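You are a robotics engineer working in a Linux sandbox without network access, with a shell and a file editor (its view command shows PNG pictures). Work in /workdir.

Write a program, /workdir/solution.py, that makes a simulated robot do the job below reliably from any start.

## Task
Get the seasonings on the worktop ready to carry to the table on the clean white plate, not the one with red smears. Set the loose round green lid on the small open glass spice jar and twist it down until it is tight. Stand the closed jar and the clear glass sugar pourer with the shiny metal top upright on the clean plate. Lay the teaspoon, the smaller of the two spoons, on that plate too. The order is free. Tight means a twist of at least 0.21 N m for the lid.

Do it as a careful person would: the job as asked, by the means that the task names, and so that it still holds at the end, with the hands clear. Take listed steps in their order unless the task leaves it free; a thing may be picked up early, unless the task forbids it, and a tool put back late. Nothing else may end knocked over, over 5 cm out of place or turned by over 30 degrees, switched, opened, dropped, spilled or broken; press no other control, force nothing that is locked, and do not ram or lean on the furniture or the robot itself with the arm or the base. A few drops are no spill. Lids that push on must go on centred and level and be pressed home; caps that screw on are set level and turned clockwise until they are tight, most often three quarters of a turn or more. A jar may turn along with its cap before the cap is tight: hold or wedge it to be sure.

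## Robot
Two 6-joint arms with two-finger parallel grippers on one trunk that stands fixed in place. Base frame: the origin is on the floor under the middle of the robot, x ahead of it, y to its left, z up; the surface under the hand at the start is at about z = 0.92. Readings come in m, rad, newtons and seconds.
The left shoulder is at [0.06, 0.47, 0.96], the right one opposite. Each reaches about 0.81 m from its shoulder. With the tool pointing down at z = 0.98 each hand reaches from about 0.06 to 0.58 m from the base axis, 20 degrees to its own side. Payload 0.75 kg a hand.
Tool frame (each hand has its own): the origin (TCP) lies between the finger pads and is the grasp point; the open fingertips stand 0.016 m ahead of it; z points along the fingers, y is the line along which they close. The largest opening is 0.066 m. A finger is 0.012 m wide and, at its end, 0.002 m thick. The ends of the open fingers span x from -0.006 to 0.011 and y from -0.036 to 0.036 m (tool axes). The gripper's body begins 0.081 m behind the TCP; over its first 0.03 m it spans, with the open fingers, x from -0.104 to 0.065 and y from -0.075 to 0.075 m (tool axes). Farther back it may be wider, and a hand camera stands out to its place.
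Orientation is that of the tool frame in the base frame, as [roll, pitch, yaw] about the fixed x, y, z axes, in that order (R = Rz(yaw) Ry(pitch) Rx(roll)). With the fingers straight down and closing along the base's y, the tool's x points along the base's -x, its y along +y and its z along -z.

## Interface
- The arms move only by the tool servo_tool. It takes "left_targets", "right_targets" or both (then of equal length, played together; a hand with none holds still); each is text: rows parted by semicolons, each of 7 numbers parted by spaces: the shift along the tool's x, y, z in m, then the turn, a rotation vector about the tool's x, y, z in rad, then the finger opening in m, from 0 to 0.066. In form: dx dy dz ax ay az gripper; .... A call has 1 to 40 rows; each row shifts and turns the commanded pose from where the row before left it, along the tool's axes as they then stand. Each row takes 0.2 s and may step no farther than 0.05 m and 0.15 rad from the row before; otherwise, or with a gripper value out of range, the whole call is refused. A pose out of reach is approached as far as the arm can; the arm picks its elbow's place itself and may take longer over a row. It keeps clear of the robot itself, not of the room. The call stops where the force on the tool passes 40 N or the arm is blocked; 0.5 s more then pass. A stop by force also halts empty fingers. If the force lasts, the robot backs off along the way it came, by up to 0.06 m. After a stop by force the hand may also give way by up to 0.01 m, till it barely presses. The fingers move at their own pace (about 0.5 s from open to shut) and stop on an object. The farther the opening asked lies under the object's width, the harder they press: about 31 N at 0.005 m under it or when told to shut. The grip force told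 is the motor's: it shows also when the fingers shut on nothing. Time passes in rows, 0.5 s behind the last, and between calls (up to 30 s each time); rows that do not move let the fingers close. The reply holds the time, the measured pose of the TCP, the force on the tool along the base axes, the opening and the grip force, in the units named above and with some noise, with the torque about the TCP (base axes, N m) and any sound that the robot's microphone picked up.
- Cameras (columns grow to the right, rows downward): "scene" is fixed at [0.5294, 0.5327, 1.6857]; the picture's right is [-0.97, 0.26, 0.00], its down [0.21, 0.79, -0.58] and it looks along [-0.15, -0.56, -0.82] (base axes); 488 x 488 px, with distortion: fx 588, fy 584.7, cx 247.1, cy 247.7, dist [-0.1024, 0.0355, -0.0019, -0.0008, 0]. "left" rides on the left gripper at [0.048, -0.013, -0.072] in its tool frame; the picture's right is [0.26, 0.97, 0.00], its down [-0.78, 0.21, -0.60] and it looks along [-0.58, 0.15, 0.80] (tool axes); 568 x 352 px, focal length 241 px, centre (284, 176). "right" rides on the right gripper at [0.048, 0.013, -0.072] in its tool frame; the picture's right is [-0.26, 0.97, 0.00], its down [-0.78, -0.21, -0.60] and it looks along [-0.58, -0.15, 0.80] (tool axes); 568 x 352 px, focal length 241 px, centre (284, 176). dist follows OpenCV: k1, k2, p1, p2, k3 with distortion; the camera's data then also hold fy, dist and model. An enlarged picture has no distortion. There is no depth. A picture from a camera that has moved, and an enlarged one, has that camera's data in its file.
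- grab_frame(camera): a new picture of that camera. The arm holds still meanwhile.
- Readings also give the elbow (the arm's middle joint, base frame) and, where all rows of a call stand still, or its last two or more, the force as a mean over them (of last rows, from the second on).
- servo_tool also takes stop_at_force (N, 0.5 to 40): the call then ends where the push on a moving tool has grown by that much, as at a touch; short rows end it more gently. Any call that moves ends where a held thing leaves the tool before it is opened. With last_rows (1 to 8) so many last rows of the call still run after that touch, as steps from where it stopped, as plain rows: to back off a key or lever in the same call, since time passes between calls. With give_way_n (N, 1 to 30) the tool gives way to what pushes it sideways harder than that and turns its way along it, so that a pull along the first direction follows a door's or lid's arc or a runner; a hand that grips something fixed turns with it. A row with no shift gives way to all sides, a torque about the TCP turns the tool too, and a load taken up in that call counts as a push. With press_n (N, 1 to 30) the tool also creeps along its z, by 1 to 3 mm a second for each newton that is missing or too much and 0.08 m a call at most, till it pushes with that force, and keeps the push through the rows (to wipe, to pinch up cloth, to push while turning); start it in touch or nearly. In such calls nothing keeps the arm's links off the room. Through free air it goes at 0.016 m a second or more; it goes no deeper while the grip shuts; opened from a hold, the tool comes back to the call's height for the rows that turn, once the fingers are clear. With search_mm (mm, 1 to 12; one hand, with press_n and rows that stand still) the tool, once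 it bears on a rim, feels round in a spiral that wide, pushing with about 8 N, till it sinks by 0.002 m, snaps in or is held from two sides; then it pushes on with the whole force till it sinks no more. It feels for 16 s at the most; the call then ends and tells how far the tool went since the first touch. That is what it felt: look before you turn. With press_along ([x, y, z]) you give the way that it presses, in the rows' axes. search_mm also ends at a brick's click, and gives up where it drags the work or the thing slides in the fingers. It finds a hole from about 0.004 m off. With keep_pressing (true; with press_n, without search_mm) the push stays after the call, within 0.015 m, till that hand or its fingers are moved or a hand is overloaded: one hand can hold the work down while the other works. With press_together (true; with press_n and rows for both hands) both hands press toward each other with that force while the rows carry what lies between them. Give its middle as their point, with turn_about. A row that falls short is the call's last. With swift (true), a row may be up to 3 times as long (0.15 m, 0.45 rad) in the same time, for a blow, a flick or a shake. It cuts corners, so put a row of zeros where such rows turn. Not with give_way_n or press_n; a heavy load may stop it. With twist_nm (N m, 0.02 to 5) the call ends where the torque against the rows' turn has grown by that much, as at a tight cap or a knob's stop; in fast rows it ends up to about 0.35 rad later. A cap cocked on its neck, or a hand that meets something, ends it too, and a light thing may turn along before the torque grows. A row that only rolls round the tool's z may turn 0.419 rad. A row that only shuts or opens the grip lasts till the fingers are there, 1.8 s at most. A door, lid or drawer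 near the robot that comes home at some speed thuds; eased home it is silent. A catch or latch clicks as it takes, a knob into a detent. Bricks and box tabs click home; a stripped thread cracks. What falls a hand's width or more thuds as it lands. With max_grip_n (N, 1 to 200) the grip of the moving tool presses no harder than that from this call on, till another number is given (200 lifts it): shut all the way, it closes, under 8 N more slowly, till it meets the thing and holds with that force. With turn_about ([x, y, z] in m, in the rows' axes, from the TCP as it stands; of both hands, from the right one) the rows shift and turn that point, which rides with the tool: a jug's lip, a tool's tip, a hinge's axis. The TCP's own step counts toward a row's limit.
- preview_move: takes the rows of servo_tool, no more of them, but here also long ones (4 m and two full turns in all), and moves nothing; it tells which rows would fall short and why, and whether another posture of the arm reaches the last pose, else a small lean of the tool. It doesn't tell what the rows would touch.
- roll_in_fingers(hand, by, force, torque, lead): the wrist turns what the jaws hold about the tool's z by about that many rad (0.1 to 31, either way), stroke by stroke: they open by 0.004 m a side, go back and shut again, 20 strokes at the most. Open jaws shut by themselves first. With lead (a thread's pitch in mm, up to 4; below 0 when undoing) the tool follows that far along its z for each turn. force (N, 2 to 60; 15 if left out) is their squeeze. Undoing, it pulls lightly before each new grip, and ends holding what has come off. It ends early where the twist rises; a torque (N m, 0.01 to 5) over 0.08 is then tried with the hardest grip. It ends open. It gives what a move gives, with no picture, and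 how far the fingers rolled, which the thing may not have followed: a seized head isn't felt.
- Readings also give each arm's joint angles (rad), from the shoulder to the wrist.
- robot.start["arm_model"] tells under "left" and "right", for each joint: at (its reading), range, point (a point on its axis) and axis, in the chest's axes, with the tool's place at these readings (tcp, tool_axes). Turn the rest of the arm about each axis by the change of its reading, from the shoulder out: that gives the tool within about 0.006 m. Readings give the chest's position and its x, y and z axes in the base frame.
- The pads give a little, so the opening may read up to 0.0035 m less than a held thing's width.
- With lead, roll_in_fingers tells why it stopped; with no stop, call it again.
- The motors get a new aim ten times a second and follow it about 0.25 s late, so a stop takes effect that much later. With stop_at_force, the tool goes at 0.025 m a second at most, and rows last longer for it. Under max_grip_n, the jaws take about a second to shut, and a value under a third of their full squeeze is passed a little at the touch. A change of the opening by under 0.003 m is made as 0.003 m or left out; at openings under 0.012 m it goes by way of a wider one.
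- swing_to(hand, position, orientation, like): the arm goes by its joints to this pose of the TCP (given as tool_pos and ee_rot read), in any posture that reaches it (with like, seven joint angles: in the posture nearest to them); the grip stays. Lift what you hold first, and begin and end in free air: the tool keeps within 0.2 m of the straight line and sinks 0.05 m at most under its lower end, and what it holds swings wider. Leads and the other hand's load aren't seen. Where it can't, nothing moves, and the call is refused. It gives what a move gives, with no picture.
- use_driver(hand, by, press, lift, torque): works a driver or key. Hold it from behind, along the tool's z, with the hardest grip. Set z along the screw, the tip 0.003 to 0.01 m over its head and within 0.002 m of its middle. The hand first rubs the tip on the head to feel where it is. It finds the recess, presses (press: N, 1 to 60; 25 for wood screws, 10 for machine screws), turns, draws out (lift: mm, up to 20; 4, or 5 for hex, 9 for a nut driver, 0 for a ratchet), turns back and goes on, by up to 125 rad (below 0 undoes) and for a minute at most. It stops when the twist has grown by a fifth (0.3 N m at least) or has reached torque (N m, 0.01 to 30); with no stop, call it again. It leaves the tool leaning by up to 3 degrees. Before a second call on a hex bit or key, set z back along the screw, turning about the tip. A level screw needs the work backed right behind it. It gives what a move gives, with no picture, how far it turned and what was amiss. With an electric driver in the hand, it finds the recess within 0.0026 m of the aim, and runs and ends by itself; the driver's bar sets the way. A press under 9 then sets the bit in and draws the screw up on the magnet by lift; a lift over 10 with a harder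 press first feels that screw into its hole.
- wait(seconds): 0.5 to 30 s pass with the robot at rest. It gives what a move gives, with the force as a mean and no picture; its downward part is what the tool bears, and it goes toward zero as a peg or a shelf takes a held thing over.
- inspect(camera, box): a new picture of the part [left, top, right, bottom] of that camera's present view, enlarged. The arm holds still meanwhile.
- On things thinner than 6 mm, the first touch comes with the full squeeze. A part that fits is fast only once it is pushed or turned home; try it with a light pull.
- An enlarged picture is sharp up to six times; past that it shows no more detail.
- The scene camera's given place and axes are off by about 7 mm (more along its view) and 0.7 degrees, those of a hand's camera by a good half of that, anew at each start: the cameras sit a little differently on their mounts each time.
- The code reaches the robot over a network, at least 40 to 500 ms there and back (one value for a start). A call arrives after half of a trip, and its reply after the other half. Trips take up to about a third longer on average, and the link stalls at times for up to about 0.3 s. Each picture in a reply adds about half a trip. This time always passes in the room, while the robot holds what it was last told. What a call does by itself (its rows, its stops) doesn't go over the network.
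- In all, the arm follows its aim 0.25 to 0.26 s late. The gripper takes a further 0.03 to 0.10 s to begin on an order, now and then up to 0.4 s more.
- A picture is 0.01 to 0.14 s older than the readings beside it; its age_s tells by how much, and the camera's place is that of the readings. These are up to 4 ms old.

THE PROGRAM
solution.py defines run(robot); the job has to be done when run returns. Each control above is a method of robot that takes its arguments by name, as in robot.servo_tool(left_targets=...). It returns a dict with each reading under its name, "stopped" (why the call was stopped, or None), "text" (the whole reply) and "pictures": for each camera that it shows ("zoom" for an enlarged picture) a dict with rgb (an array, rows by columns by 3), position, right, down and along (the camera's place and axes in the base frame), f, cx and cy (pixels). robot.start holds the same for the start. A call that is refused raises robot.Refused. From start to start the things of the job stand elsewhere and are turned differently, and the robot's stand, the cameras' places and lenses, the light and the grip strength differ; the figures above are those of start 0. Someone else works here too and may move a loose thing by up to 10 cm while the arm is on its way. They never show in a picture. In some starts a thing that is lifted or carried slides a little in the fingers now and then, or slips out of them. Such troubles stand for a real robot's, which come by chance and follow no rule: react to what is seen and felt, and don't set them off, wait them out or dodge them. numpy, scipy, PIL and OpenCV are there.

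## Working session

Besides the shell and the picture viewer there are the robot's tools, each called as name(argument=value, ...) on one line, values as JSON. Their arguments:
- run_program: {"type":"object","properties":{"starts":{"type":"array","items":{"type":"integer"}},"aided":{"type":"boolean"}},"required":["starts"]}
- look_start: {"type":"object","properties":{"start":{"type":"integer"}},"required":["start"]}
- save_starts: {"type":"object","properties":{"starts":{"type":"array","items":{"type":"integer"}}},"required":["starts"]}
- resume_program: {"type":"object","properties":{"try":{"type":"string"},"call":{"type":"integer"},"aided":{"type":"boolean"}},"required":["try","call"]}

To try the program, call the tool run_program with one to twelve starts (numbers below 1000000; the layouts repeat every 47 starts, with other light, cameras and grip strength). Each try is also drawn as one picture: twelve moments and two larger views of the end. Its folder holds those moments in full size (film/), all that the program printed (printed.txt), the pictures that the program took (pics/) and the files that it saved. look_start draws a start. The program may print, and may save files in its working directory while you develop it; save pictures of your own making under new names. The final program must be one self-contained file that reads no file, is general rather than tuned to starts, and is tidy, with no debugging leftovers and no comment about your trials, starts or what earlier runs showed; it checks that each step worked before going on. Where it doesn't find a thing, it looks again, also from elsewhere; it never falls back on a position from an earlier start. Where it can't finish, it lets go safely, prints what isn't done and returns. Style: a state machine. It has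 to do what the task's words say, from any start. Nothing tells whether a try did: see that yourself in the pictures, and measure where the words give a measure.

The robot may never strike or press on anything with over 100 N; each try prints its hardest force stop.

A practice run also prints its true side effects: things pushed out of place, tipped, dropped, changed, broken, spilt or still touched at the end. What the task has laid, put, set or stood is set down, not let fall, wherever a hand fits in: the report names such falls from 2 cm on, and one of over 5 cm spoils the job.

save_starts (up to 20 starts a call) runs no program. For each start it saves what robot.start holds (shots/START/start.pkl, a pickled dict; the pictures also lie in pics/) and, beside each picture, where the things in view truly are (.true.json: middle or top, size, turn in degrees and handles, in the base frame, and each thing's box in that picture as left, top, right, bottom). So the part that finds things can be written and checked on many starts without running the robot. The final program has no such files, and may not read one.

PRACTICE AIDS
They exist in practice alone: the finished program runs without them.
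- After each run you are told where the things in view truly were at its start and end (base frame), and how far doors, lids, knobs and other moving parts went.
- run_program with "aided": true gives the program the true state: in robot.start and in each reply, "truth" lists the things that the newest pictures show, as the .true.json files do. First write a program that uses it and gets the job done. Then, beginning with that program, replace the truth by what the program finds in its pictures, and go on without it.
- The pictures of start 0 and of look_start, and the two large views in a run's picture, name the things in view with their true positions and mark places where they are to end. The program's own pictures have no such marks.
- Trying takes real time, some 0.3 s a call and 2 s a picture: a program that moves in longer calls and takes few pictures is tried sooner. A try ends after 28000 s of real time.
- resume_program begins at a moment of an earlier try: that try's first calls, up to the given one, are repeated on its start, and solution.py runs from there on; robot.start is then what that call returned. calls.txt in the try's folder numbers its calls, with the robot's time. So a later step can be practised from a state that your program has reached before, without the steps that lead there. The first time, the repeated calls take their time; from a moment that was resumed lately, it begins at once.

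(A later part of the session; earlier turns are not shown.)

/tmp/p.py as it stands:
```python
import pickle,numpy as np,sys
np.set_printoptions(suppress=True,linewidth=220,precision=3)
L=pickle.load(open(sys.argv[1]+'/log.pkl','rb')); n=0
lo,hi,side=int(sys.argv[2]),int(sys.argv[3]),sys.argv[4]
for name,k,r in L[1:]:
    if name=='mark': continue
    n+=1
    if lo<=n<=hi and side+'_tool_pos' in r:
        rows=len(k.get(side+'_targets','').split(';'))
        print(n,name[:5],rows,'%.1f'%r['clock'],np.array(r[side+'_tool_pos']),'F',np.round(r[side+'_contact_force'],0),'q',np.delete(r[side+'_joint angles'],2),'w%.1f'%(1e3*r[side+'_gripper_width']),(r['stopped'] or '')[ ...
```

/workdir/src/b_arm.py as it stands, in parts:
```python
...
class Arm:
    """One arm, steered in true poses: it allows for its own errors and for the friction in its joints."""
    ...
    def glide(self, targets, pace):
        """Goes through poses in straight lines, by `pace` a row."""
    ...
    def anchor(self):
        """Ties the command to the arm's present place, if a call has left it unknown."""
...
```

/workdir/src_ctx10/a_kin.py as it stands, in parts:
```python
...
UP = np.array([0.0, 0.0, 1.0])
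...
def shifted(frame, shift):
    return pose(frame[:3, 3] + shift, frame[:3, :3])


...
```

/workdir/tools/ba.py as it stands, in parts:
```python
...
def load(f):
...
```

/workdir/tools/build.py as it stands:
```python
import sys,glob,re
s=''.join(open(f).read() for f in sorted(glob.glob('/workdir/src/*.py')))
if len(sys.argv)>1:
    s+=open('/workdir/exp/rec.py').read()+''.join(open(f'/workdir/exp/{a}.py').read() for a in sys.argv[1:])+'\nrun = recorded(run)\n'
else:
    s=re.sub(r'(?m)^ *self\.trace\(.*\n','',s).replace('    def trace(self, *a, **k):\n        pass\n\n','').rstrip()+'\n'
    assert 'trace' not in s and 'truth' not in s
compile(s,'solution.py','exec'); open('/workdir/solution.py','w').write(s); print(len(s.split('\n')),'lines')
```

resume_program(try="039_start46", call=237, aided=true)

```text
start 46: the program ran to its end; ended at 449 s after 37 calls; force stops 0; side effects: none; picture: runs/046_start46/film.png
truly, at the start (base frame, m): teaspoon middle [0.317, -0.032, 0.927], turned -8.0 degrees; side plate middle [0.371, 0.137, 0.93], turned -4.0 degrees; spice jar middle [0.451, -0.09, 0.97], turned -66.0 degrees; sugar pourer middle [0.644, -0.014, 0.987], turned 71.0 degrees; lid middle [0.43, -0.25, 0.929], turned -90.0 degrees; coffee tin lid middle [0.605, -0.145, 0.988], turned -90.0 degrees; dishwasher tablet middle [0.547, -0.242, 0.931], turned -86.0 degrees; ground coffee tin middle [0.605, -0.145, 0.955], turned -90.0 degrees; dishwasher tablet middle [0.546, -0.283, 0.931], turned -96.0 degrees; tumbler middle [0.555, 0.295, 0.966], turned -90.0 degrees; mug middle [0.598, 0.175, 0.967], turned 155.0 degrees; tablet dish middle [0.565, -0.28, 0.934], turned -90.0 degrees; dishwasher tablet middle [0.585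, -0.26, 0.931], turned -82.0 degrees; dishwasher tablet middle [0.582, -0.312, 0.931], turned -102.0 degrees
truly, at the end (base frame, m): teaspoon middle [0.325, 0.131, 0.938], turned 89.0 degrees; side plate middle [0.371, 0.137, 0.93], turned -4.0 degrees; spice jar middle [0.381, 0.176, 0.976], turned -49.0 degrees; sugar pourer middle [0.38, 0.107, 0.994], turned 106.0 degrees; lid middle [0.381, 0.176, 1.021], turned 64.0 degrees; spoon middle [0.35, 0.55, 0.929], turned -90.0 degrees
truly, parts that move: kettle lid turns from 0 (shut) to 82 (open) degrees: -0 at the start, -0 to -0 on the way, -0 at the end; kitchen scale tare button slides from 0 (shut) to 2 (open) mm: -0 at the start, -0 to -0 on the way, -0 at the end; kettle switch turns from 0 (shut) to 14 (open) degrees: 0 at the start, 0 to 0 on the way, 0 at the end; top drawer slides from 0 (shut) to 585 (open) mm: 0 at the start, 0 to 0 on the way, 0 at the end
```

```bash
cd /workdir && cat src/a_kin.py src/b_arm.py > solution.py && cat >> solution.py <<'E'
def run(robot):
    np.set_printoptions(suppress=True,precision=4,linewidth=200)
    arm=Arm(robot,'right'); arm.grip=0.054
    def show(w): 
        r=arm.reply; print(w,r['clock'],np.array(r['right_tool_pos']),r['right_ee_rot'],r['right_contact_force'],'adrift',arm.adrift,r['stopped'])
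    show('start')
    arm.anchor()
    for high in [shifted(arm.tool, rise * UP) for rise in (0.03, 0.055, 0.08, 0.105)]:
        arm.glide([high],0.005); show('up')
        arm.anchor(); show('anchor')
        if not arm.adrift: break
    print([ (t['name'],t['centre'],t['tilt']) for t in robot.grab_frame(camera='left')['truth'] if t['name'] in('lid','spice jar')])
E
```

```text
(no output)
```

resume_program(try="038_start5027", call=131, aided=true)

```text
start 5027: the program ran to its end; ended at 274 s after 6 calls; force stops 0; side effects: spice jar is still touched; picture: runs/047_start5027/film.png
truly, at the start (base frame, m): teaspoon middle [0.386, -0.023, 0.927], turned -119.0 degrees; side plate middle [0.4, 0.218, 0.93], turned 106.0 degrees; spice jar middle [0.503, -0.233, 0.97], turned 168.0 degrees; sugar pourer middle [0.631, -0.003, 0.987], turned -66.0 degrees; lid middle [0.48, -0.3, 0.929], turned -90.0 degrees; tumbler middle [0.605, 0.245, 0.966], turned -90.0 degrees; coffee tin lid middle [0.655, -0.195, 0.988], turned -90.0 degrees; dishwasher tablet middle [0.597, -0.292, 0.931], turned -86.0 degrees; spoon middle [0.4, 0.5, 0.929], turned -90.0 degrees; ground coffee tin middle [0.655, -0.195, 0.955], turned -90.0 degrees; mug middle [0.648, 0.125, 0.967], turned 155.0 degrees; dishwasher tablet middle [0.596, -0.333, 0.931], turned -96.0 degrees
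truly, at the end (base frame, m): teaspoon middle [0.355, 0.207, 0.938], turned 101.0 degrees; side plate middle [0.4, 0.218, 0.93], turned 106.0 degrees; spice jar middle [0.407, -0.122, 0.97], turned -177.0 degrees; sugar pourer middle [0.631, -0.003, 0.987], turned -66.0 degrees; lid middle [0.407, -0.122, 1.018], turned -123.0 degrees; coffee tin lid middle [0.655, -0.195, 0.988], turned -90.0 degrees; ground coffee tin middle [0.655, -0.195, 0.955], turned -90.0 degrees; dishwasher tablet middle [0.597, -0.292, 0.931], turned -86.0 degrees; dishwasher tablet middle [0.596, -0.333, 0.931], turned -96.0 degrees; tablet dish middle [0.615, -0.33, 0.934], turned -90.0 degrees; dishwasher tablet middle [0.635, -0.31, 0.931], turned -82.0 degrees; dishwasher tablet middle [0.632, -0.362, 0.931], turned -102.0 degrees; kettle switch middle [0.743, -0.193, 0.958], turned to 0.0 degrees (shut 0.0, open 14.0); mug middle [0.648, 0.125, 0.967], turned 155.0 degrees; kitchen scale tare button middle [0.749, 0.03, 0.939], slid to -0.0 (shut 0.0, open 0.002); tumbler middle [0.605, 0.245, 0.966], turned -90.0 degrees
truly, parts that move: kettle switch turns from 0 (shut) to 14 (open) degrees: 0 at the start, 0 to 0 on the way, 0 at the end; kitchen scale tare button slides from 0 (shut) to 2 (open) mm: -0 at the start, -0 to -0 on the way, -0 at the end
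start 266.2 [ 0.3987 -0.1149  1.028 ] [3.027, 0.052, 2.918] [-9.1, -10.9, 22.1] adrift True None
up 268.9 [ 0.3999 -0.1076  1.0393] [3.044, 0.04, 2.929] [-16.5, -19.0, -10.5] adrift True None
anchor 268.9 [ 0.3999 -0.1076  1.0393] [3.044, 0.04, 2.929] [-16.5, -19.0, -10.5] adrift True None
up 272.4 [ 0.398  -0.1088  1.0728] [3.028, 0.049, 2.927] [-9.3, -8.6, -11.3] adrift True None
anchor 273.3 [ 0.3985 -0.1088  1.0715] [3.03, 0.047, 2.925] [0.2, -2.1, 4.4] adrift False None
[('spice jar', [0.407, -0.122, 0.97], 0), ('lid', [0.407, -0.122, 1.018], 0)]
```

```bash
cd /workdir; python3 tools/build.py dev
```

```text
1780 lines
```

run_program(starts=[50,55,81,93,77,76], aided=true)

```text
start 50: the program ran to its end; ended at 427 s after 297 calls; force stops 0; side effects: none; picture: runs/048_start50/film.png
truly, at the start (base frame, m): teaspoon middle [0.434, -0.101, 0.927], turned -5.0 degrees; side plate middle [0.456, 0.172, 0.93], turned -12.0 degrees; spice jar middle [0.563, -0.106, 0.97], turned 32.0 degrees; sugar pourer middle [0.66, 0.057, 0.987], turned -9.0 degrees; lid middle [0.53, -0.25, 0.929], turned -90.0 degrees
truly, at the end (base frame, m): teaspoon middle [0.412, 0.162, 0.937], turned 102.0 degrees; side plate middle [0.456, 0.172, 0.93], turned -12.0 degrees; spice jar middle [0.455, 0.208, 0.976], turned 65.0 degrees; sugar pourer middle [0.469, 0.147, 0.994], turned 31.0 degrees; lid middle [0.455, 0.208, 1.021], turned -15.0 degrees
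truly, parts that move: kitchen scale tare button slides from 0 (shut) to 2 (open) mm: -0 at the start, -0 to -0 on the way, -0 at the end; kettle switch turns from 0 (shut) to 14 (open) degrees: 0 at the start, 0 to 0 on the way, 0 at the end; top drawer slides from 0 (shut) to 585 (open) mm: 0 at the start, 0 to 0 on the way, 0 at the end; left hot plate heat dial turns from 210 (shut) to 0 (open) degrees: 210 at the start, 210 to 210 on the way, 210 at the end; kettle lid turns from 0 (shut) to 82 (open) degrees: -0 at the start, -0 to -0 on the way, -0 at the end; second drawer slides from 0 (shut) to 585 (open) mm: 0 at the start, 0 to 0 on the way, 0 at the end; store cupboard drawer slides from 0 (shut) to 585 (open) mm: 0 at the start, 0 to 0 on the way, 0 at the end

start 55: the program ran to its end; ended at 397 s after 274 calls; force stops 0; side effects: none; picture: runs/048_start55/film.png
truly, at the start (base frame, m): teaspoon middle [0.492, -0.03, 0.927], turned -168.0 degrees; side plate middle [0.428, 0.214, 0.93], turned 169.0 degrees; spice jar middle [0.472, -0.119, 0.97], turned 180.0 degrees; sugar pourer middle [0.64, 0.084, 0.987], turned 107.0 degrees; lid middle [0.48, -0.2, 0.929], turned -90.0 degrees; tumbler middle [0.605, 0.345, 0.966], turned -90.0 degrees; dishwasher tablet middle [0.597, -0.192, 0.931], turned -86.0 degrees; mug middle [0.648, 0.225, 0.967], turned 155.0 degrees; dishwasher tablet middle [0.596, -0.233, 0.931], turned -96.0 degrees; coffee tin lid middle [0.655, -0.095, 0.988], turned -90.0 degrees; tablet dish middle [0.615, -0.23, 0.934], turned -90.0 degrees; ground coffee tin middle [0.655, -0.095, 0.955], turned -90.0 degrees; dishwasher tablet middle [0.635, -0.21, 0.931], turned -82.0 degrees; dishwasher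 tablet middle [0.632, -0.262, 0.931], turned -102.0 degrees; spoon middle [0.4, 0.6, 0.929], turned -90.0 degrees
truly, at the end (base frame, m): teaspoon middle [0.382, 0.226, 0.938], turned -111.0 degrees; side plate middle [0.428, 0.214, 0.93], turned 169.0 degrees; spice jar middle [0.439, 0.251, 0.976], turned -161.0 degrees; sugar pourer middle [0.439, 0.184, 0.994], turned 105.0 degrees; lid middle [0.439, 0.251, 1.021], turned -4.0 degrees
truly, parts that move: kitchen scale tare button slides from 0 (shut) to 2 (open) mm: -0 at the start, -0 to -0 on the way, -0 at the end; top drawer slides from 0 (shut) to 585 (open) mm: 0 at the start, 0 to 0 on the way, 0 at the end; kettle switch turns from 0 (shut) to 14 (open) degrees: 0 at the start, 0 to 0 on the way, 0 at the end; kettle lid turns from 0 (shut) to 82 (open) degrees: -0 at the start, -0 to -0 on the way, -0 at the end; left hot plate heat dial turns from 210 (shut) to 0 (open) degrees: 210 at the start, 210 to 210 on the way, 210 at the end

start 81: the program ran to its end; ended at 426 s after 300 calls; force stops 0; side effects: none; picture: runs/048_start81/film.png
truly, at the start (base frame, m): teaspoon middle [0.395, -0.142, 0.927], turned -81.0 degrees; side plate middle [0.397, 0.146, 0.93], turned -3.0 degrees; spice jar middle [0.508, -0.074, 0.97], turned 124.0 degrees; sugar pourer middle [0.633, 0.01, 0.987], turned -147.0 degrees; lid middle [0.48, -0.2, 0.929], turned -90.0 degrees; dishwasher tablet middle [0.597, -0.192, 0.931], turned -86.0 degrees; dishwasher tablet middle [0.596, -0.233, 0.931], turned -96.0 degrees; coffee tin lid middle [0.655, -0.095, 0.988], turned -90.0 degrees; tablet dish middle [0.615, -0.23, 0.934], turned -90.0 degrees; dishwasher tablet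 middle [0.635, -0.21, 0.931], turned -82.0 degrees; ground coffee tin middle [0.655, -0.095, 0.955], turned -90.0 degrees; dishwasher tablet middle [0.632, -0.262, 0.931], turned -102.0 degrees; mug middle [0.648, 0.225, 0.967], turned 155.0 degrees
truly, at the end (base frame, m): teaspoon middle [0.356, 0.134, 0.937], turned 101.0 degrees; side plate middle [0.397, 0.146, 0.93], turned -3.0 degrees; spice jar middle [0.41, 0.183, 0.976], turned 149.0 degrees; sugar pourer middle [0.413, 0.118, 0.994], turned -128.0 degrees; lid middle [0.41, 0.183, 1.021], turned -73.0 degrees
truly, parts that move: kitchen scale tare button slides from 0 (shut) to 2 (open) mm: -0 at the start, -0 to -0 on the way, -0 at the end; top drawer slides from 0 (shut) to 585 (open) mm: 0 at the start, 0 to 0 on the way, 0 at the end; kettle switch turns from 0 (shut) to 14 (open) degrees: 0 at the start, 0 to 0 on the way, 0 at the end; kettle lid turns from 0 (shut) to 82 (open) degrees: -0 at the start, -0 to -0 on the way, -0 at the end; left hot plate heat dial turns from 210 (shut) to 0 (open) degrees: 210 at the start, 210 to 210 on the way, 210 at the end; store cupboard drawer slides from 0 (shut) to 585 (open) mm: 0 at the start, 0 to 0 on the way, 0 at the end; second drawer slides from 0 (shut) to 585 (open) mm: 0 at the start, 0 to 0 on the way, 0 at the end

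start 93: the program ran to its end; ended at 564 s after 356 calls; force stops 0; side effects: sugar pourer tipped; spice jar tipped; picture: runs/048_start93/film.png
truly, at the start (base frame, m): teaspoon middle [0.317, -0.032, 0.927], turned -8.0 degrees; side plate middle [0.371, 0.137, 0.93], turned -4.0 degrees; spice jar middle [0.451, -0.09, 0.97], turned -66.0 degrees; sugar pourer middle [0.644, -0.014, 0.987], turned 71.0 degrees; lid middle [0.43, -0.25, 0.929], turned -90.0 degrees; coffee tin lid middle [0.605, -0.145, 0.988], turned -90.0 degrees; dishwasher tablet middle [0.547, -0.242, 0.931], turned -86.0 degrees; ground coffee tin middle [0.605, -0.145, 0.955], turned -90.0 degrees; dishwasher tablet middle [0.546, -0.283, 0.931], turned -96.0 degrees; mug middle [0.598, 0.175, 0.967], turned 155.0 degrees; tumbler middle [0.555, 0.295, 0.966], turned -90.0 degrees; tablet dish middle [0.565, -0.28, 0.934], turned -90.0 degrees; dishwasher tablet middle [0.585, -0.26, 0.931], turned -82.0 degrees; dishwasher tablet middle [0.582, -0.312, 0.931], turned -102.0 degrees
truly, at the end (base frame, m): teaspoon middle [0.318, 0.146, 0.94], turned 58.0 degrees; side plate middle [0.376, 0.135, 0.93], turned -10.0 degrees; spice jar middle [0.493, 0.274, 0.942], turned -128.0 degrees; sugar pourer middle [0.336, 0.071, 0.968], turned 141.0 degrees; spoon middle [0.35, 0.55, 0.929], turned -90.0 degrees; lid middle [0.529, 0.246, 0.942], turned 52.0 degrees
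truly, parts that move: kitchen scale tare button slides from 0 (shut) to 2 (open) mm: -0 at the start, -0 to -0 on the way, -0 at the end; kettle lid turns from 0 (shut) to 82 (open) degrees: -0 at the start, -0 to -0 on the way, -0 at the end; kettle switch turns from 0 (shut) to 14 (open) degrees: 0 at the start, 0 to 0 on the way, 0 at the end; top drawer slides from 0 (shut) to 585 (open) mm: 0 at the start, 0 to 0 on the way, 0 at the end; left hot plate heat dial turns from 210 (shut) to 0 (open) degrees: 210 at the start, 210 to 210 on the way, 210 at the end; second drawer slides from 0 (shut) to 585 (open) mm: 0 at the start, 0 to 0 on the way, 0 at the end; store cupboard drawer slides from 0 (shut) to 585 (open) mm: 0 at the start, 0 to 0 on the way, 0 at the end
In lay_spoon: the spoon isn't in the fingers as it should be.
In look_again: row 1 steps farther than a row can; nothing moved.
In recover: row 1 steps farther than a row can; nothing moved.
The jar can't be found, or it doesn't stand upright.
Not done: the jar on the plate.

start 77: the program ran to its end; ended at 443 s after 302 calls; force stops 0; side effects: none; picture: runs/048_start77/film.png
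truly, at the start (base frame, m): teaspoon middle [0.335, -0.159, 0.927], turned 125.0 degrees; side plate middle [0.338, 0.2, 0.93], turned -110.0 degrees; spice jar middle [0.525, -0.173, 0.97], turned -95.0 degrees; sugar pourer middle [0.464, -0.015, 0.987], turned 119.0 degrees; lid middle [0.43, -0.25, 0.929], turned -90.0 degrees; coffee tin lid middle [0.605, -0.145, 0.988], turned -90.0 degrees; dishwasher tablet middle [0.547, -0.242, 0.931], turned -86.0 degrees; mug middle [0.598, 0.175, 0.967], turned 155.0 degrees; ground coffee tin middle [0.605, -0.145, 0.955], turned -90.0 degrees; dishwasher tablet middle [0.546, -0.283, 0.931], turned -96.0 degrees; tumbler middle [0.555, 0.295, 0.966], turned -90.0 degrees; tablet dish middle [0.565, -0.28, 0.934], turned -90.0 degrees; dishwasher tablet middle [0.585, -0.26, 0.931], turned -82.0 degrees; dishwasher tablet middle [0.582, -0.312, 0.931], turned -102.0 degrees
truly, at the end (base frame, m): teaspoon middle [0.296, 0.194, 0.937], turned 103.0 degrees; side plate middle [0.338, 0.2, 0.93], turned -110.0 degrees; spice jar middle [0.338, 0.238, 0.976], turned -23.0 degrees; sugar pourer middle [0.354, 0.175, 0.994], turned 124.0 degrees; lid middle [0.338, 0.238, 1.021], turned -65.0 degrees; spoon middle [0.35, 0.55, 0.929], turned -90.0 degrees
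truly, parts that move: kitchen scale tare button slides from 0 (shut) to 2 (open) mm: -0 at the start, -0 to -0 on the way, -0 at the end; kettle lid turns from 0 (shut) to 82 (open) degrees: -0 at the start, -0 to -0 on the way, -0 at the end; kettle switch turns from 0 (shut) to 14 (open) degrees: 0 at the start, 0 to 0 on the way, 0 at the end; top drawer slides from 0 (shut) to 585 (open) mm: 0 at the start, 0 to 0 on the way, 0 at the end; left hot plate heat dial turns from 210 (shut) to 0 (open) degrees: 210 at the start, 210 to 210 on the way, 210 at the end; store cupboard drawer slides from 0 (shut) to 585 (open) mm: 0 at the start, 0 to 0 on the way, 0 at the end; second drawer slides from 0 (shut) to 585 (open) mm: 0 at the start, 0 to 0 on the way, 0 at the end

start 76: the program ran to its end; ended at 416 s after 284 calls; force stops 0; side effects: none; picture: runs/048_start76/film.png
truly, at the start (base frame, m): teaspoon middle [0.39, -0.016, 0.927], turned 117.0 degrees; side plate middle [0.417, 0.202, 0.93], turned -96.0 degrees; spice jar middle [0.506, -0.065, 0.97], turned -71.0 degrees; sugar pourer middle [0.67, 0.1, 0.987], turned -10.0 degrees; lid middle [0.48, -0.2, 0.929], turned -90.0 degrees; dishwasher tablet middle [0.597, -0.192, 0.931], turned -86.0 degrees; tumbler middle [0.605, 0.345, 0.966], turned -90.0 degrees; coffee tin lid middle [0.655, -0.095, 0.988], turned -90.0 degrees; mug middle [0.648, 0.225, 0.967], turned 155.0 degrees; dishwasher tablet middle [0.596, -0.233, 0.931], turned -96.0 degrees; ground coffee tin middle [0.655, -0.095, 0.955], turned -90.0 degrees; tablet dish middle [0.615, -0.23, 0.934], turned -90.0 degrees; dishwasher tablet middle [0.635, -0.21, 0.931], turned -82.0 degrees
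truly, at the end (base frame, m): teaspoon middle [0.372, 0.195, 0.937], turned 101.0 degrees; side plate middle [0.417, 0.202, 0.93], turned -96.0 degrees; spice jar middle [0.416, 0.24, 0.976], turned -40.0 degrees; sugar pourer middle [0.427, 0.171, 0.994], turned -18.0 degrees; lid middle [0.416, 0.24, 1.021], turned 15.0 degrees
truly, parts that move: kitchen scale tare button slides from 0 (shut) to 2 (open) mm: -0 at the start, -0 to -0 on the way, -0 at the end; kettle switch turns from 0 (shut) to 14 (open) degrees: 0 at the start, 0 to 0 on the way, 0 at the end; kettle lid turns from 0 (shut) to 82 (open) degrees: -0 at the start, -0 to -0 on the way, -0 at the end; top drawer slides from 0 (shut) to 585 (open) mm: 0 at the start, 0 to 0 on the way, 0 at the end; left hot plate heat dial turns from 210 (shut) to 0 (open) degrees: 210 at the start, 210 to 210 on the way, 210 at the end; second drawer slides from 0 (shut) to 585 (open) mm: 0 at the start, 0 to 0 on the way, 0 at the end; store cupboard drawer slides from 0 (shut) to 585 (open) mm: 0 at the start, 0 to 0 on the way, 0 at the end
```

```bash
cd /workdir && cp final_v1.py solution.py; python3 tools/sum.py runs/048_*; python3 tools/tr.py runs/048_start93 | tail -42 | cut -c1-260
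```

```text
048_start50 spo:r4 spo:l1 jar:r2 f109 sank12 refused@154 f87 T1.7:10 f87 T3.5:10 f86 T4.9:51 jar:l2 pou:l5 | tilts [19, 0, 0, 0] lid-jar 45
048_start55 spo:l14 rolled jar:r2 f109 sank5 refused@125 f89 T1.7:10 f88 T3.5:7 f89 T5.0:43 jar:l2 pou:l2 | tilts [24, 0, 0, 0] lid-jar 45
048_start76 spo:l1 jar:r2 f112 sank2 refused@129 f87 T1.7:9 f86 T3.5:9 f87 T4.7:45 jar:l2 pou:l3 | tilts [2, 0, 0, 0] lid-jar 45
048_start77 spo:r2 spo:l1 jar:r3 f107 sank2 refused@160 f88 T1.7:10 f87 T3.5:10 f87 T5.0:45 jar:l3 pou:l2 | tilts [31, 0, 0, 0] lid-jar 45
048_start81 spo:r4 spo:l1 jar:r2 f111 sank11 refused@154 f87 T1.7:14 f86 T3.5:9 f86 T4.7:52 jar:l3 pou:r5 | tilts [32, 0, 0, 0] lid-jar 45
048_start93 spo:l2 RECOVER@57 spo:r2 jar:r1 f110 sank1 refused@162 f88 T1.7:11 f87 T3.4:11 f87 T4.8:50 jar:l3 pou:l21 refused@298 EXC in call
    try: r = f(**k)
             ~^^^^^
    return self._answer()
           ~~~~~~~~~~~~^^
Refused: row 1 steps farther than a row can; nothing moved
 RECOVER@298 refused@299 EXC in call
    try: r = f(**k)
             ~^^^^^
    return self._answer()
           ~~~~~~~~~~~~^^
Refused: row 1 steps farther than a row can; nothing moved
 RECOVER@299 again jar@306 0.05/155 again jar@352 0.05/155 | tilts [16, 90, 83, 90] lid-jar 0
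184 295s stroke lid torques=[11, 4, 5, 10, 10, 3, 10, 9, 9, 0] turned=1.698
186 298s state twist_lid
189 303s lid lid score=0.716 shift=[-1.2  1.6  0. ] floor=0.087 err=[-0.8 -0.1] z96 tilt 0
205 322s stroke lid torques=[5, 8, 6, 8, 6, 9, 5, 7, 11, 7] turned=3.396
207 325s state twist_lid
210 330s lid lid score=0.678 shift=[-2.5  0.9  0. ] floor=0.087 err=[-1.1  0.2] z95 tilt 0
226 348s stroke lid torques=[8, 7, 8, 5, 4, 28, 28, 30, 33, 37, 39, 49, 50] turned=4.796
232 363s state look_again
237 372s again jar score=0.781 shift=[-5.2  0.5  0. ] err=[-0.8 -1.1] z50 tilt 0
237 372s state stand_jar
237 372s plan jar cost=3.281 left goal=[395. 170. -42.] p0.90
248 388s at grasp jar miss=[ 0.9 -0.3  0.6 -0.3  0.1  0.3] err=[-0.8 -1.1]
249 389s shut jar width=41.1 miss=[ 0.7 -0.5  0.2 -0.2 -0.1  0. ]
253 393s slide jar slide=0.0 best=0.496 none=0.496
257 396s slide jar slide=0.0 best=0.376 none=0.376
261 401s slide jar slide=0.0 best=0.358 none=0.358
261 401s carried jar width=41.1 miss=[-0.  -0.3 -2.1  0.2 -0.2 -0.4]
266 407s down jar width=41.1 miss=[ 1.1  0.2  0.8 -0.3 -1.  -0.1]
268 410s placed jar goal=[395. 170. -42.] z56 tilt 0
268 410s state look_again
273 416s again jar score=0.714 shift=[-0.6 -0.1  0. ] err=[-1.6 -0.6] z56 tilt 0
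273 416s state stand_pourer
273 416s plan pourer cost=5.0 None goal=None None
273 416s plan pourer cost=5.0 None goal=None None
273 416s plan pourer cost=20.943 left goal=[384. 106.  -5.] p1.40
287 437s at grasp pourer miss=[-0.  -0.3 -2.5  0.2  0.3  0.2] err=[ 3.4 -2.7]
288 439s shut pourer width=23.5 miss=[-0.2  0.1 -2.4  0.2  0.4  0.4]
289 446s carried pourer width=23.5 miss=[-1.7 -9.1 -6.4 -0.5  1.9 -2.9]
294 servo_tool >> stopped in row 6 (left hand): the held thing left the tool; the commanded pose is now the measured one
296 463s down pourer width=0.0 miss=[-3.5 -8.5  2.9 -1.9  1.3 -2.9]
298 467s placed pourer goal=[384. 106.  -5.] z41 tilt 89
298 467s state look_again
298 467s refused call_name=servo_tool
298 467s trouble 
298 467s state recover
299 468s refused call_name=servo_tool
299 468s trouble 
299 468s state recover
301 477s state look_again
304 478s again plate score=0.488 shift=[ 4.2 -1.5  0. ] err=[-1.   0.6] z10 tilt 0
306 478s again jar score=0.047 shift=[-7.8 -4.6  0. ] err=[-111.4 -108.2] z22 tilt 90
352 561s again jar score=0.047 shift=[-7.8 -4.6  0. ] err=[-111.4 -108.2] z22 tilt 90
```

View /workdir/runs/048_start93/film.png

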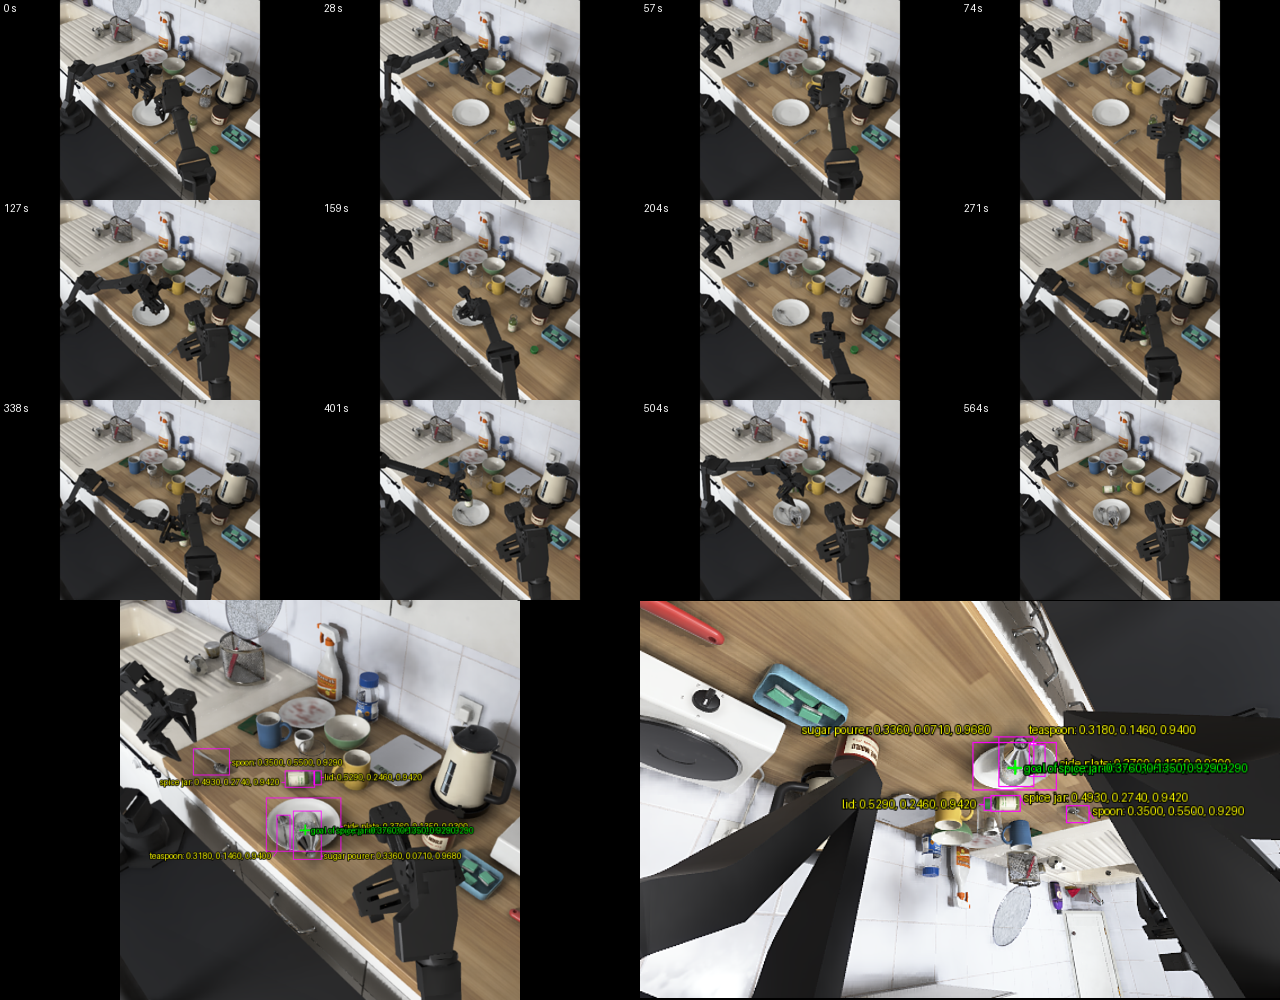

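```bash
cd /workdir && python3 /tmp/p.py runs/048_start93 274 301 left | cut -c1-175; python3 - <<'E'
import pickle,numpy as np,cv2
L=pickle.load(open('runs/048_start93/log.pkl','rb')); n=0; ims=[]
for name,k,r in L[1:]:
    if name=='mark':
        if n>=288 and n<=296 and k['name'] in('carried','down','shut'): print(k['name'],[(t,k['truth'][t]['centre'],k['truth'][t]['tilt']) for t in('spice jar','sugar pourer','side plate')])
        continue
    n+=1
    if n in(290,291,292):
        for c,p in r['pictures'].items():
            im=cv2.imdecode(p['png'],1)[...,::-1]; ims.append(cv2.resize(im,(int(im.shape[1]*420/im.shape[0]),420)))
        print(n,[(t['name'],t['centre'],t['tilt']) for t in r['truth'] if t['name'] in('spice jar','sugar pourer','side plate')])
    if n==289: print(r['text'][:300])
cv2.imwrite('/tmp/a.png',np.hstack(ims))
E
```

```text
274 servo 27 425.5 [0.609 0.001 1.142] F [-17.  20.  -3.] q [ 0.812  0.696  0.787 -0.979  0.476  0.955] w66.0 
278 servo 5 428.0 [0.61  0.001 1.083] F [ 2. -4.  5.] q [ 0.81   0.698  0.993 -1.429  0.387  1.443] w66.0 
282 servo 10 431.9 [ 0.651 -0.017  1.057] F [-13.  16.   3.] q [ 0.782  0.951  0.6   -1.07   0.417  1.052] w55.9 
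283 servo 2 433.0 [ 0.65  -0.018  1.056] F [-2. -1.  4.] q [ 0.782  0.949  0.607 -1.079  0.407  1.066] w55.9 
284 servo 2 434.2 [ 0.651 -0.017  1.05 ] F [-8. 10.  3.] q [ 0.78   0.958  0.599 -1.059  0.417  1.049] w55.9 
285 servo 2 435.3 [ 0.652 -0.017  1.051] F [-6. 10.  2.] q [ 0.78   0.96   0.599 -1.075  0.415  1.059] w55.9 
286 servo 2 436.3 [ 0.652 -0.017  1.051] F [-14.  18.   2.] q [ 0.78   0.962  0.592 -1.058  0.421  1.038] w55.9 
287 servo 2 437.4 [ 0.651 -0.017  1.051] F [ 5. -3. -4.] q [ 0.784  0.96   0.593 -1.061  0.426  1.045] w55.9 
288 servo 2 438.6 [ 0.651 -0.017  1.052] F [ 4. -2.  1.] q [ 0.784  0.96   0.593 -1.059  0.431  1.045] w23.5 
289 servo 32 445.7 [0.38  0.098 1.092] F [  9. -16.  -4.] q [ 1.225  0.122  1.881 -1.62   1.068  1.955] w23.5 
293 servo 6 448.4 [0.379 0.102 1.07 ] F [ 2. -3.  5.] q [ 1.225  0.145  1.937 -1.667  1.077  2.068] w23.5 
294 servo 14 450.8 [ 0.291 -0.017  1.017] F [-0.  2. -1.] q [ 1.227  0.143  1.93  -1.693  0.274  2.077] w0.0 stopped in row 6 (
295 servo 40 459.5 [0.37  0.091 1.068] F [-4. 12. -1.] q [ 1.236  0.127  1.957 -1.686  1.014  2.098] w0.0 
296 servo 15 463.2 [0.378 0.1   1.072] F [-4. 14. -1.] q [ 1.227  0.143  1.944 -1.689  1.079  2.103] w0.0 
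297 servo 2 464.6 [0.378 0.101 1.071] F [-5. 11. -0.] q [ 1.227  0.148  1.943 -1.689  1.087  2.103] w55.6 
298 servo 8 466.9 [0.332 0.099 1.098] F [  5. -16.  -1.] q [ 1.342  0.042  1.97  -1.607  1.131  2.039] w55.6 
299 swing 1 468.0 [0.331 0.1   1.097] F [-0. -1.  4.] q [ 1.342  0.042  1.972 -1.602  1.131  2.035] w55.6 
300 servo 4 469.6 [0.332 0.098 1.077] F [  1.  -1. -10.] q [ 1.342  0.077  1.991 -1.606  1.131  2.046] w55.6 
301 servo 32 476.6 [0.183 0.318 1.202] F [ 4. -2. -6.] q [ 0.976 -0.656  1.691 -0.084  1.731 -0.208] w65.6 
shut [('spice jar', [0.391, 0.171, 0.976], 0), ('sugar pourer', [0.643, -0.015, 0.988], 1), ('side plate', [0.371, 0.137, 0.93], 0)]
clock: 445.7
left_tool_pos: [0.3803, 0.0978, 1.0917]
left_ee_rot: [3.009, 1.407, 2.875]
left_contact_force: [9.3, -16.2, -4.2]
left_torque: [-0.02, 0.03, -0.43]
left_gripper_width: 0.0235
left_gripper_force: 33.2
left_joint angles: [1.225, 0.122, 0.0, 1.881, -1.62, 1.068, 1.955]
left_elbow: [0.093, 
carried [('spice jar', [0.391, 0.171, 0.976], 0), ('sugar pourer', [0.374, 0.097, 1.021], 1), ('side plate', [0.371, 0.137, 0.93], 0)]
290 [('side plate', [0.371, 0.137, 0.93], 0), ('spice jar', [0.391, 0.171, 0.976], 0), ('sugar pourer', [0.374, 0.097, 1.021], 1)]
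291 [('side plate', [0.371, 0.137, 0.93], 0), ('spice jar', [0.391, 0.171, 0.976], 0), ('sugar pourer', [0.373, 0.097, 1.021], 1)]
292 [('side plate', [0.371, 0.137, 0.93], 0), ('spice jar', [0.391, 0.171, 0.976], 0), ('sugar pourer', [0.373, 0.097, 1.021], 1)]
down [('spice jar', [0.493, 0.274, 0.942], 90), ('sugar pourer', [0.364, 0.089, 0.961], 89), ('side plate', [0.376, 0.135, 0.93], 0)]
```

View /tmp/a.png

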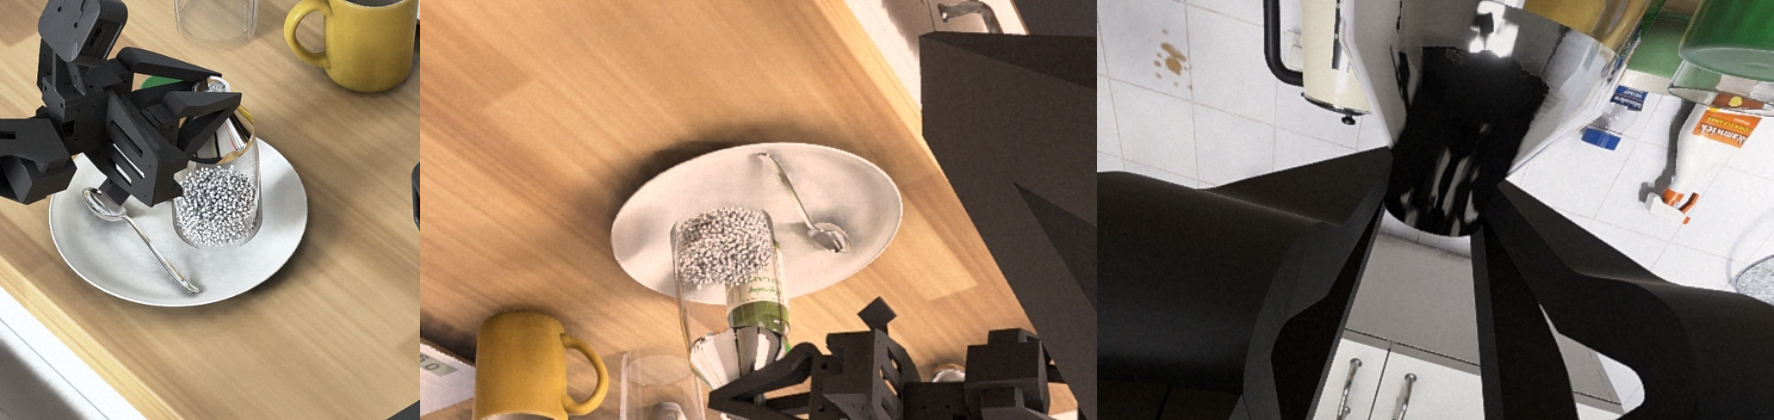

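```bash
cd /workdir; cat > /tmp/s4.py <<'E'
import pickle,numpy as np,glob,os
out=[]
for d in sorted(glob.glob('runs/03[1-9]_*')+glob.glob('runs/02[2-7]_*')+glob.glob('runs/048*')):
    if not os.path.exists(d+'/log.pkl'): continue
    L=pickle.load(open(d+'/log.pkl','rb'))[1:]; best=(0,); st=''; n=0
    for name,k,r in L:
        if name=='mark':
            if k['name']=='state': st=k['state']
            continue
        n+=1
        for s in('left','right'):
            if s+'_joint angles' in r: best=max(best,(round(abs(r[s+'_joint angles'][4]),2),d[5:],n,st,s))
    out.append(best)
for o in sorted(out)[::-1][:16]: print(*o)
print(len(out))
E
python3 /tmp/s4.py; cat tools/dry.py; ls shots | tr '\n' ' '
```

```text
1.69 048_start93 297 stand_pourer left
1.53 039_start46 308 stand_pourer left
1.38 048_start50 278 stand_pourer left
1.27 035_start125 257 stand_pourer left
1.24 022_start31 242 stand_pourer left
1.23 024_start3 335 stand_pourer left
1.02 024_start37 334 stand_jar left
1.0 026_start37 13 stand_jar left
0.91 033_start114 57 lay_spoon right
0.87 035_start124 303 stand_jar left
0.85 036_start129 227 stand_jar left
0.83 022_start24 259 recover left
0.81 033_start110 261 stand_jar left
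0.77 024_start34 101 lay_spoon left
0.76 027_start12 67 lay_spoon left
0.73 048_start55 66 look_again left
65
"""planner dry run on the true layouts"""
exec(open('/workdir/tools/lib.py').read())
import json
def true_scene(s):
    T=start_truth(f'start{s}'); sc=Scene(); sc.places={k:T[k] for k in ("plate","lid","jar","pourer","spoon")}
    off=T['lid'][:2]-[0.43,-0.25]; sc.edge=0.25+off[0]; P=SEARCH.points()[...,:2]-off; tk=np.zeros(SEARCH.shape,bool)
    for x,y,r in [(.605,-.145,.048),(.598,.175,.042),(.55,.198,.015),(.555,.295,.02),(.79,-.07,.1)]: tk|=np.hypot(P[...,0]-x,P[...,1]-y)<r
    lo=(abs(P[...,0]-.565)<.047)&(abs(P[...,1]+.28)<.07); tk|=(P[...,0]>.67)&(P[...,1]>.03); tk|=(P[...,0]>.64)&(P[...,1]<-.3)
    sc.crowding=np.dstack([np.maximum(0.2-SEARCH.step*(ndimage.distance_transform_edt(~t)-1),0) for t in(tk,lo)]).astype(np.float32)
    return sc
class Dry(Job):
    def __init__(s,n):
        Job.__init__(s,NS(Refused=Trouble,start=pickle.load(open('/workdir/shots/0/start.pkl','rb')))); s.scene=true_scene(n); s.out=[]
    def transfer(s,name,goals,arms,bound=TOO_COSTLY):
        t0=time.time(); m=Planner(s.scene,name).move(arms,goals(),bound)
        if m.arm is None: s.out.append('%s:X(%.0fs)'%(name,time.time()-t0)); return False
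        g=m.goal-(s.scene.places['plate'] if s.scene.off_plate_centre(m.goal)<.06 else 0)
        s.out.append('%s:%s %.1f p%.1f (%.3f %.3f) %.0fs'%(name[:3],m.arm.side[0],m.cost,np.arccos(-m.grasp[2,2]),g[0],g[1],time.time()-t0)); s.scene.places[name]=m.goal; return True
    def steady_jar(s):
        pl=Planner(s.scene,'lid'); T=steady_cost(s.scene,s.left,s.scene.places['jar'])[1]; pl.others=np.r_[pl.others,np.insert(apply(T,HAND_POINTS),2,0.005,1)]; pk=pl.picks([s.right],[(CAP_HOLD,0.0)])
        s.out.append('cap %.1f %s'%(work_cost(s.scene,s.left,s.right,s.scene.places['jar']),'%.1f'%pk[0][0] if pk else 'NOLID')); s.tight=s.scene.capped=True; del s.scene.places['lid']; return 'choose'
    def check(s): s.out.append('OK'); return 'finish'
    def let_go(s): pass
    def recover(s): return 'finish'
if __name__=='__main__':
    for n in map(int,sys.argv[1:]):
        j=Dry(n); j.work('choose'); print(n,' | '.join(j.out),flush=True)
0 1 10 11 12 13 14 15 16 17 18 19 2 20 21 22 23 24 25 26 27 28 29 3 30 31 32 33 34 35 36 37 38 39 4 5 6 7 8 9 
```

save_starts(starts=[40,41,42,43,44,45,46])

```text
shots/40: start.pkl, pics/000_scene.true.json, pics/000_right.true.json, pics/000_left.true.json
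shots/41: start.pkl, pics/000_scene.true.json, pics/000_right.true.json, pics/000_left.true.json
shots/42: start.pkl, pics/000_scene.true.json, pics/000_right.true.json, pics/000_left.true.json
shots/43: start.pkl, pics/000_scene.true.json, pics/000_right.true.json, pics/000_left.true.json
shots/44: start.pkl, pics/000_scene.true.json, pics/000_right.true.json, pics/000_left.true.json
shots/45: start.pkl, pics/000_scene.true.json, pics/000_right.true.json, pics/000_left.true.json
shots/46: start.pkl, pics/000_scene.true.json, pics/000_right.true.json, pics/000_left.true.json
```

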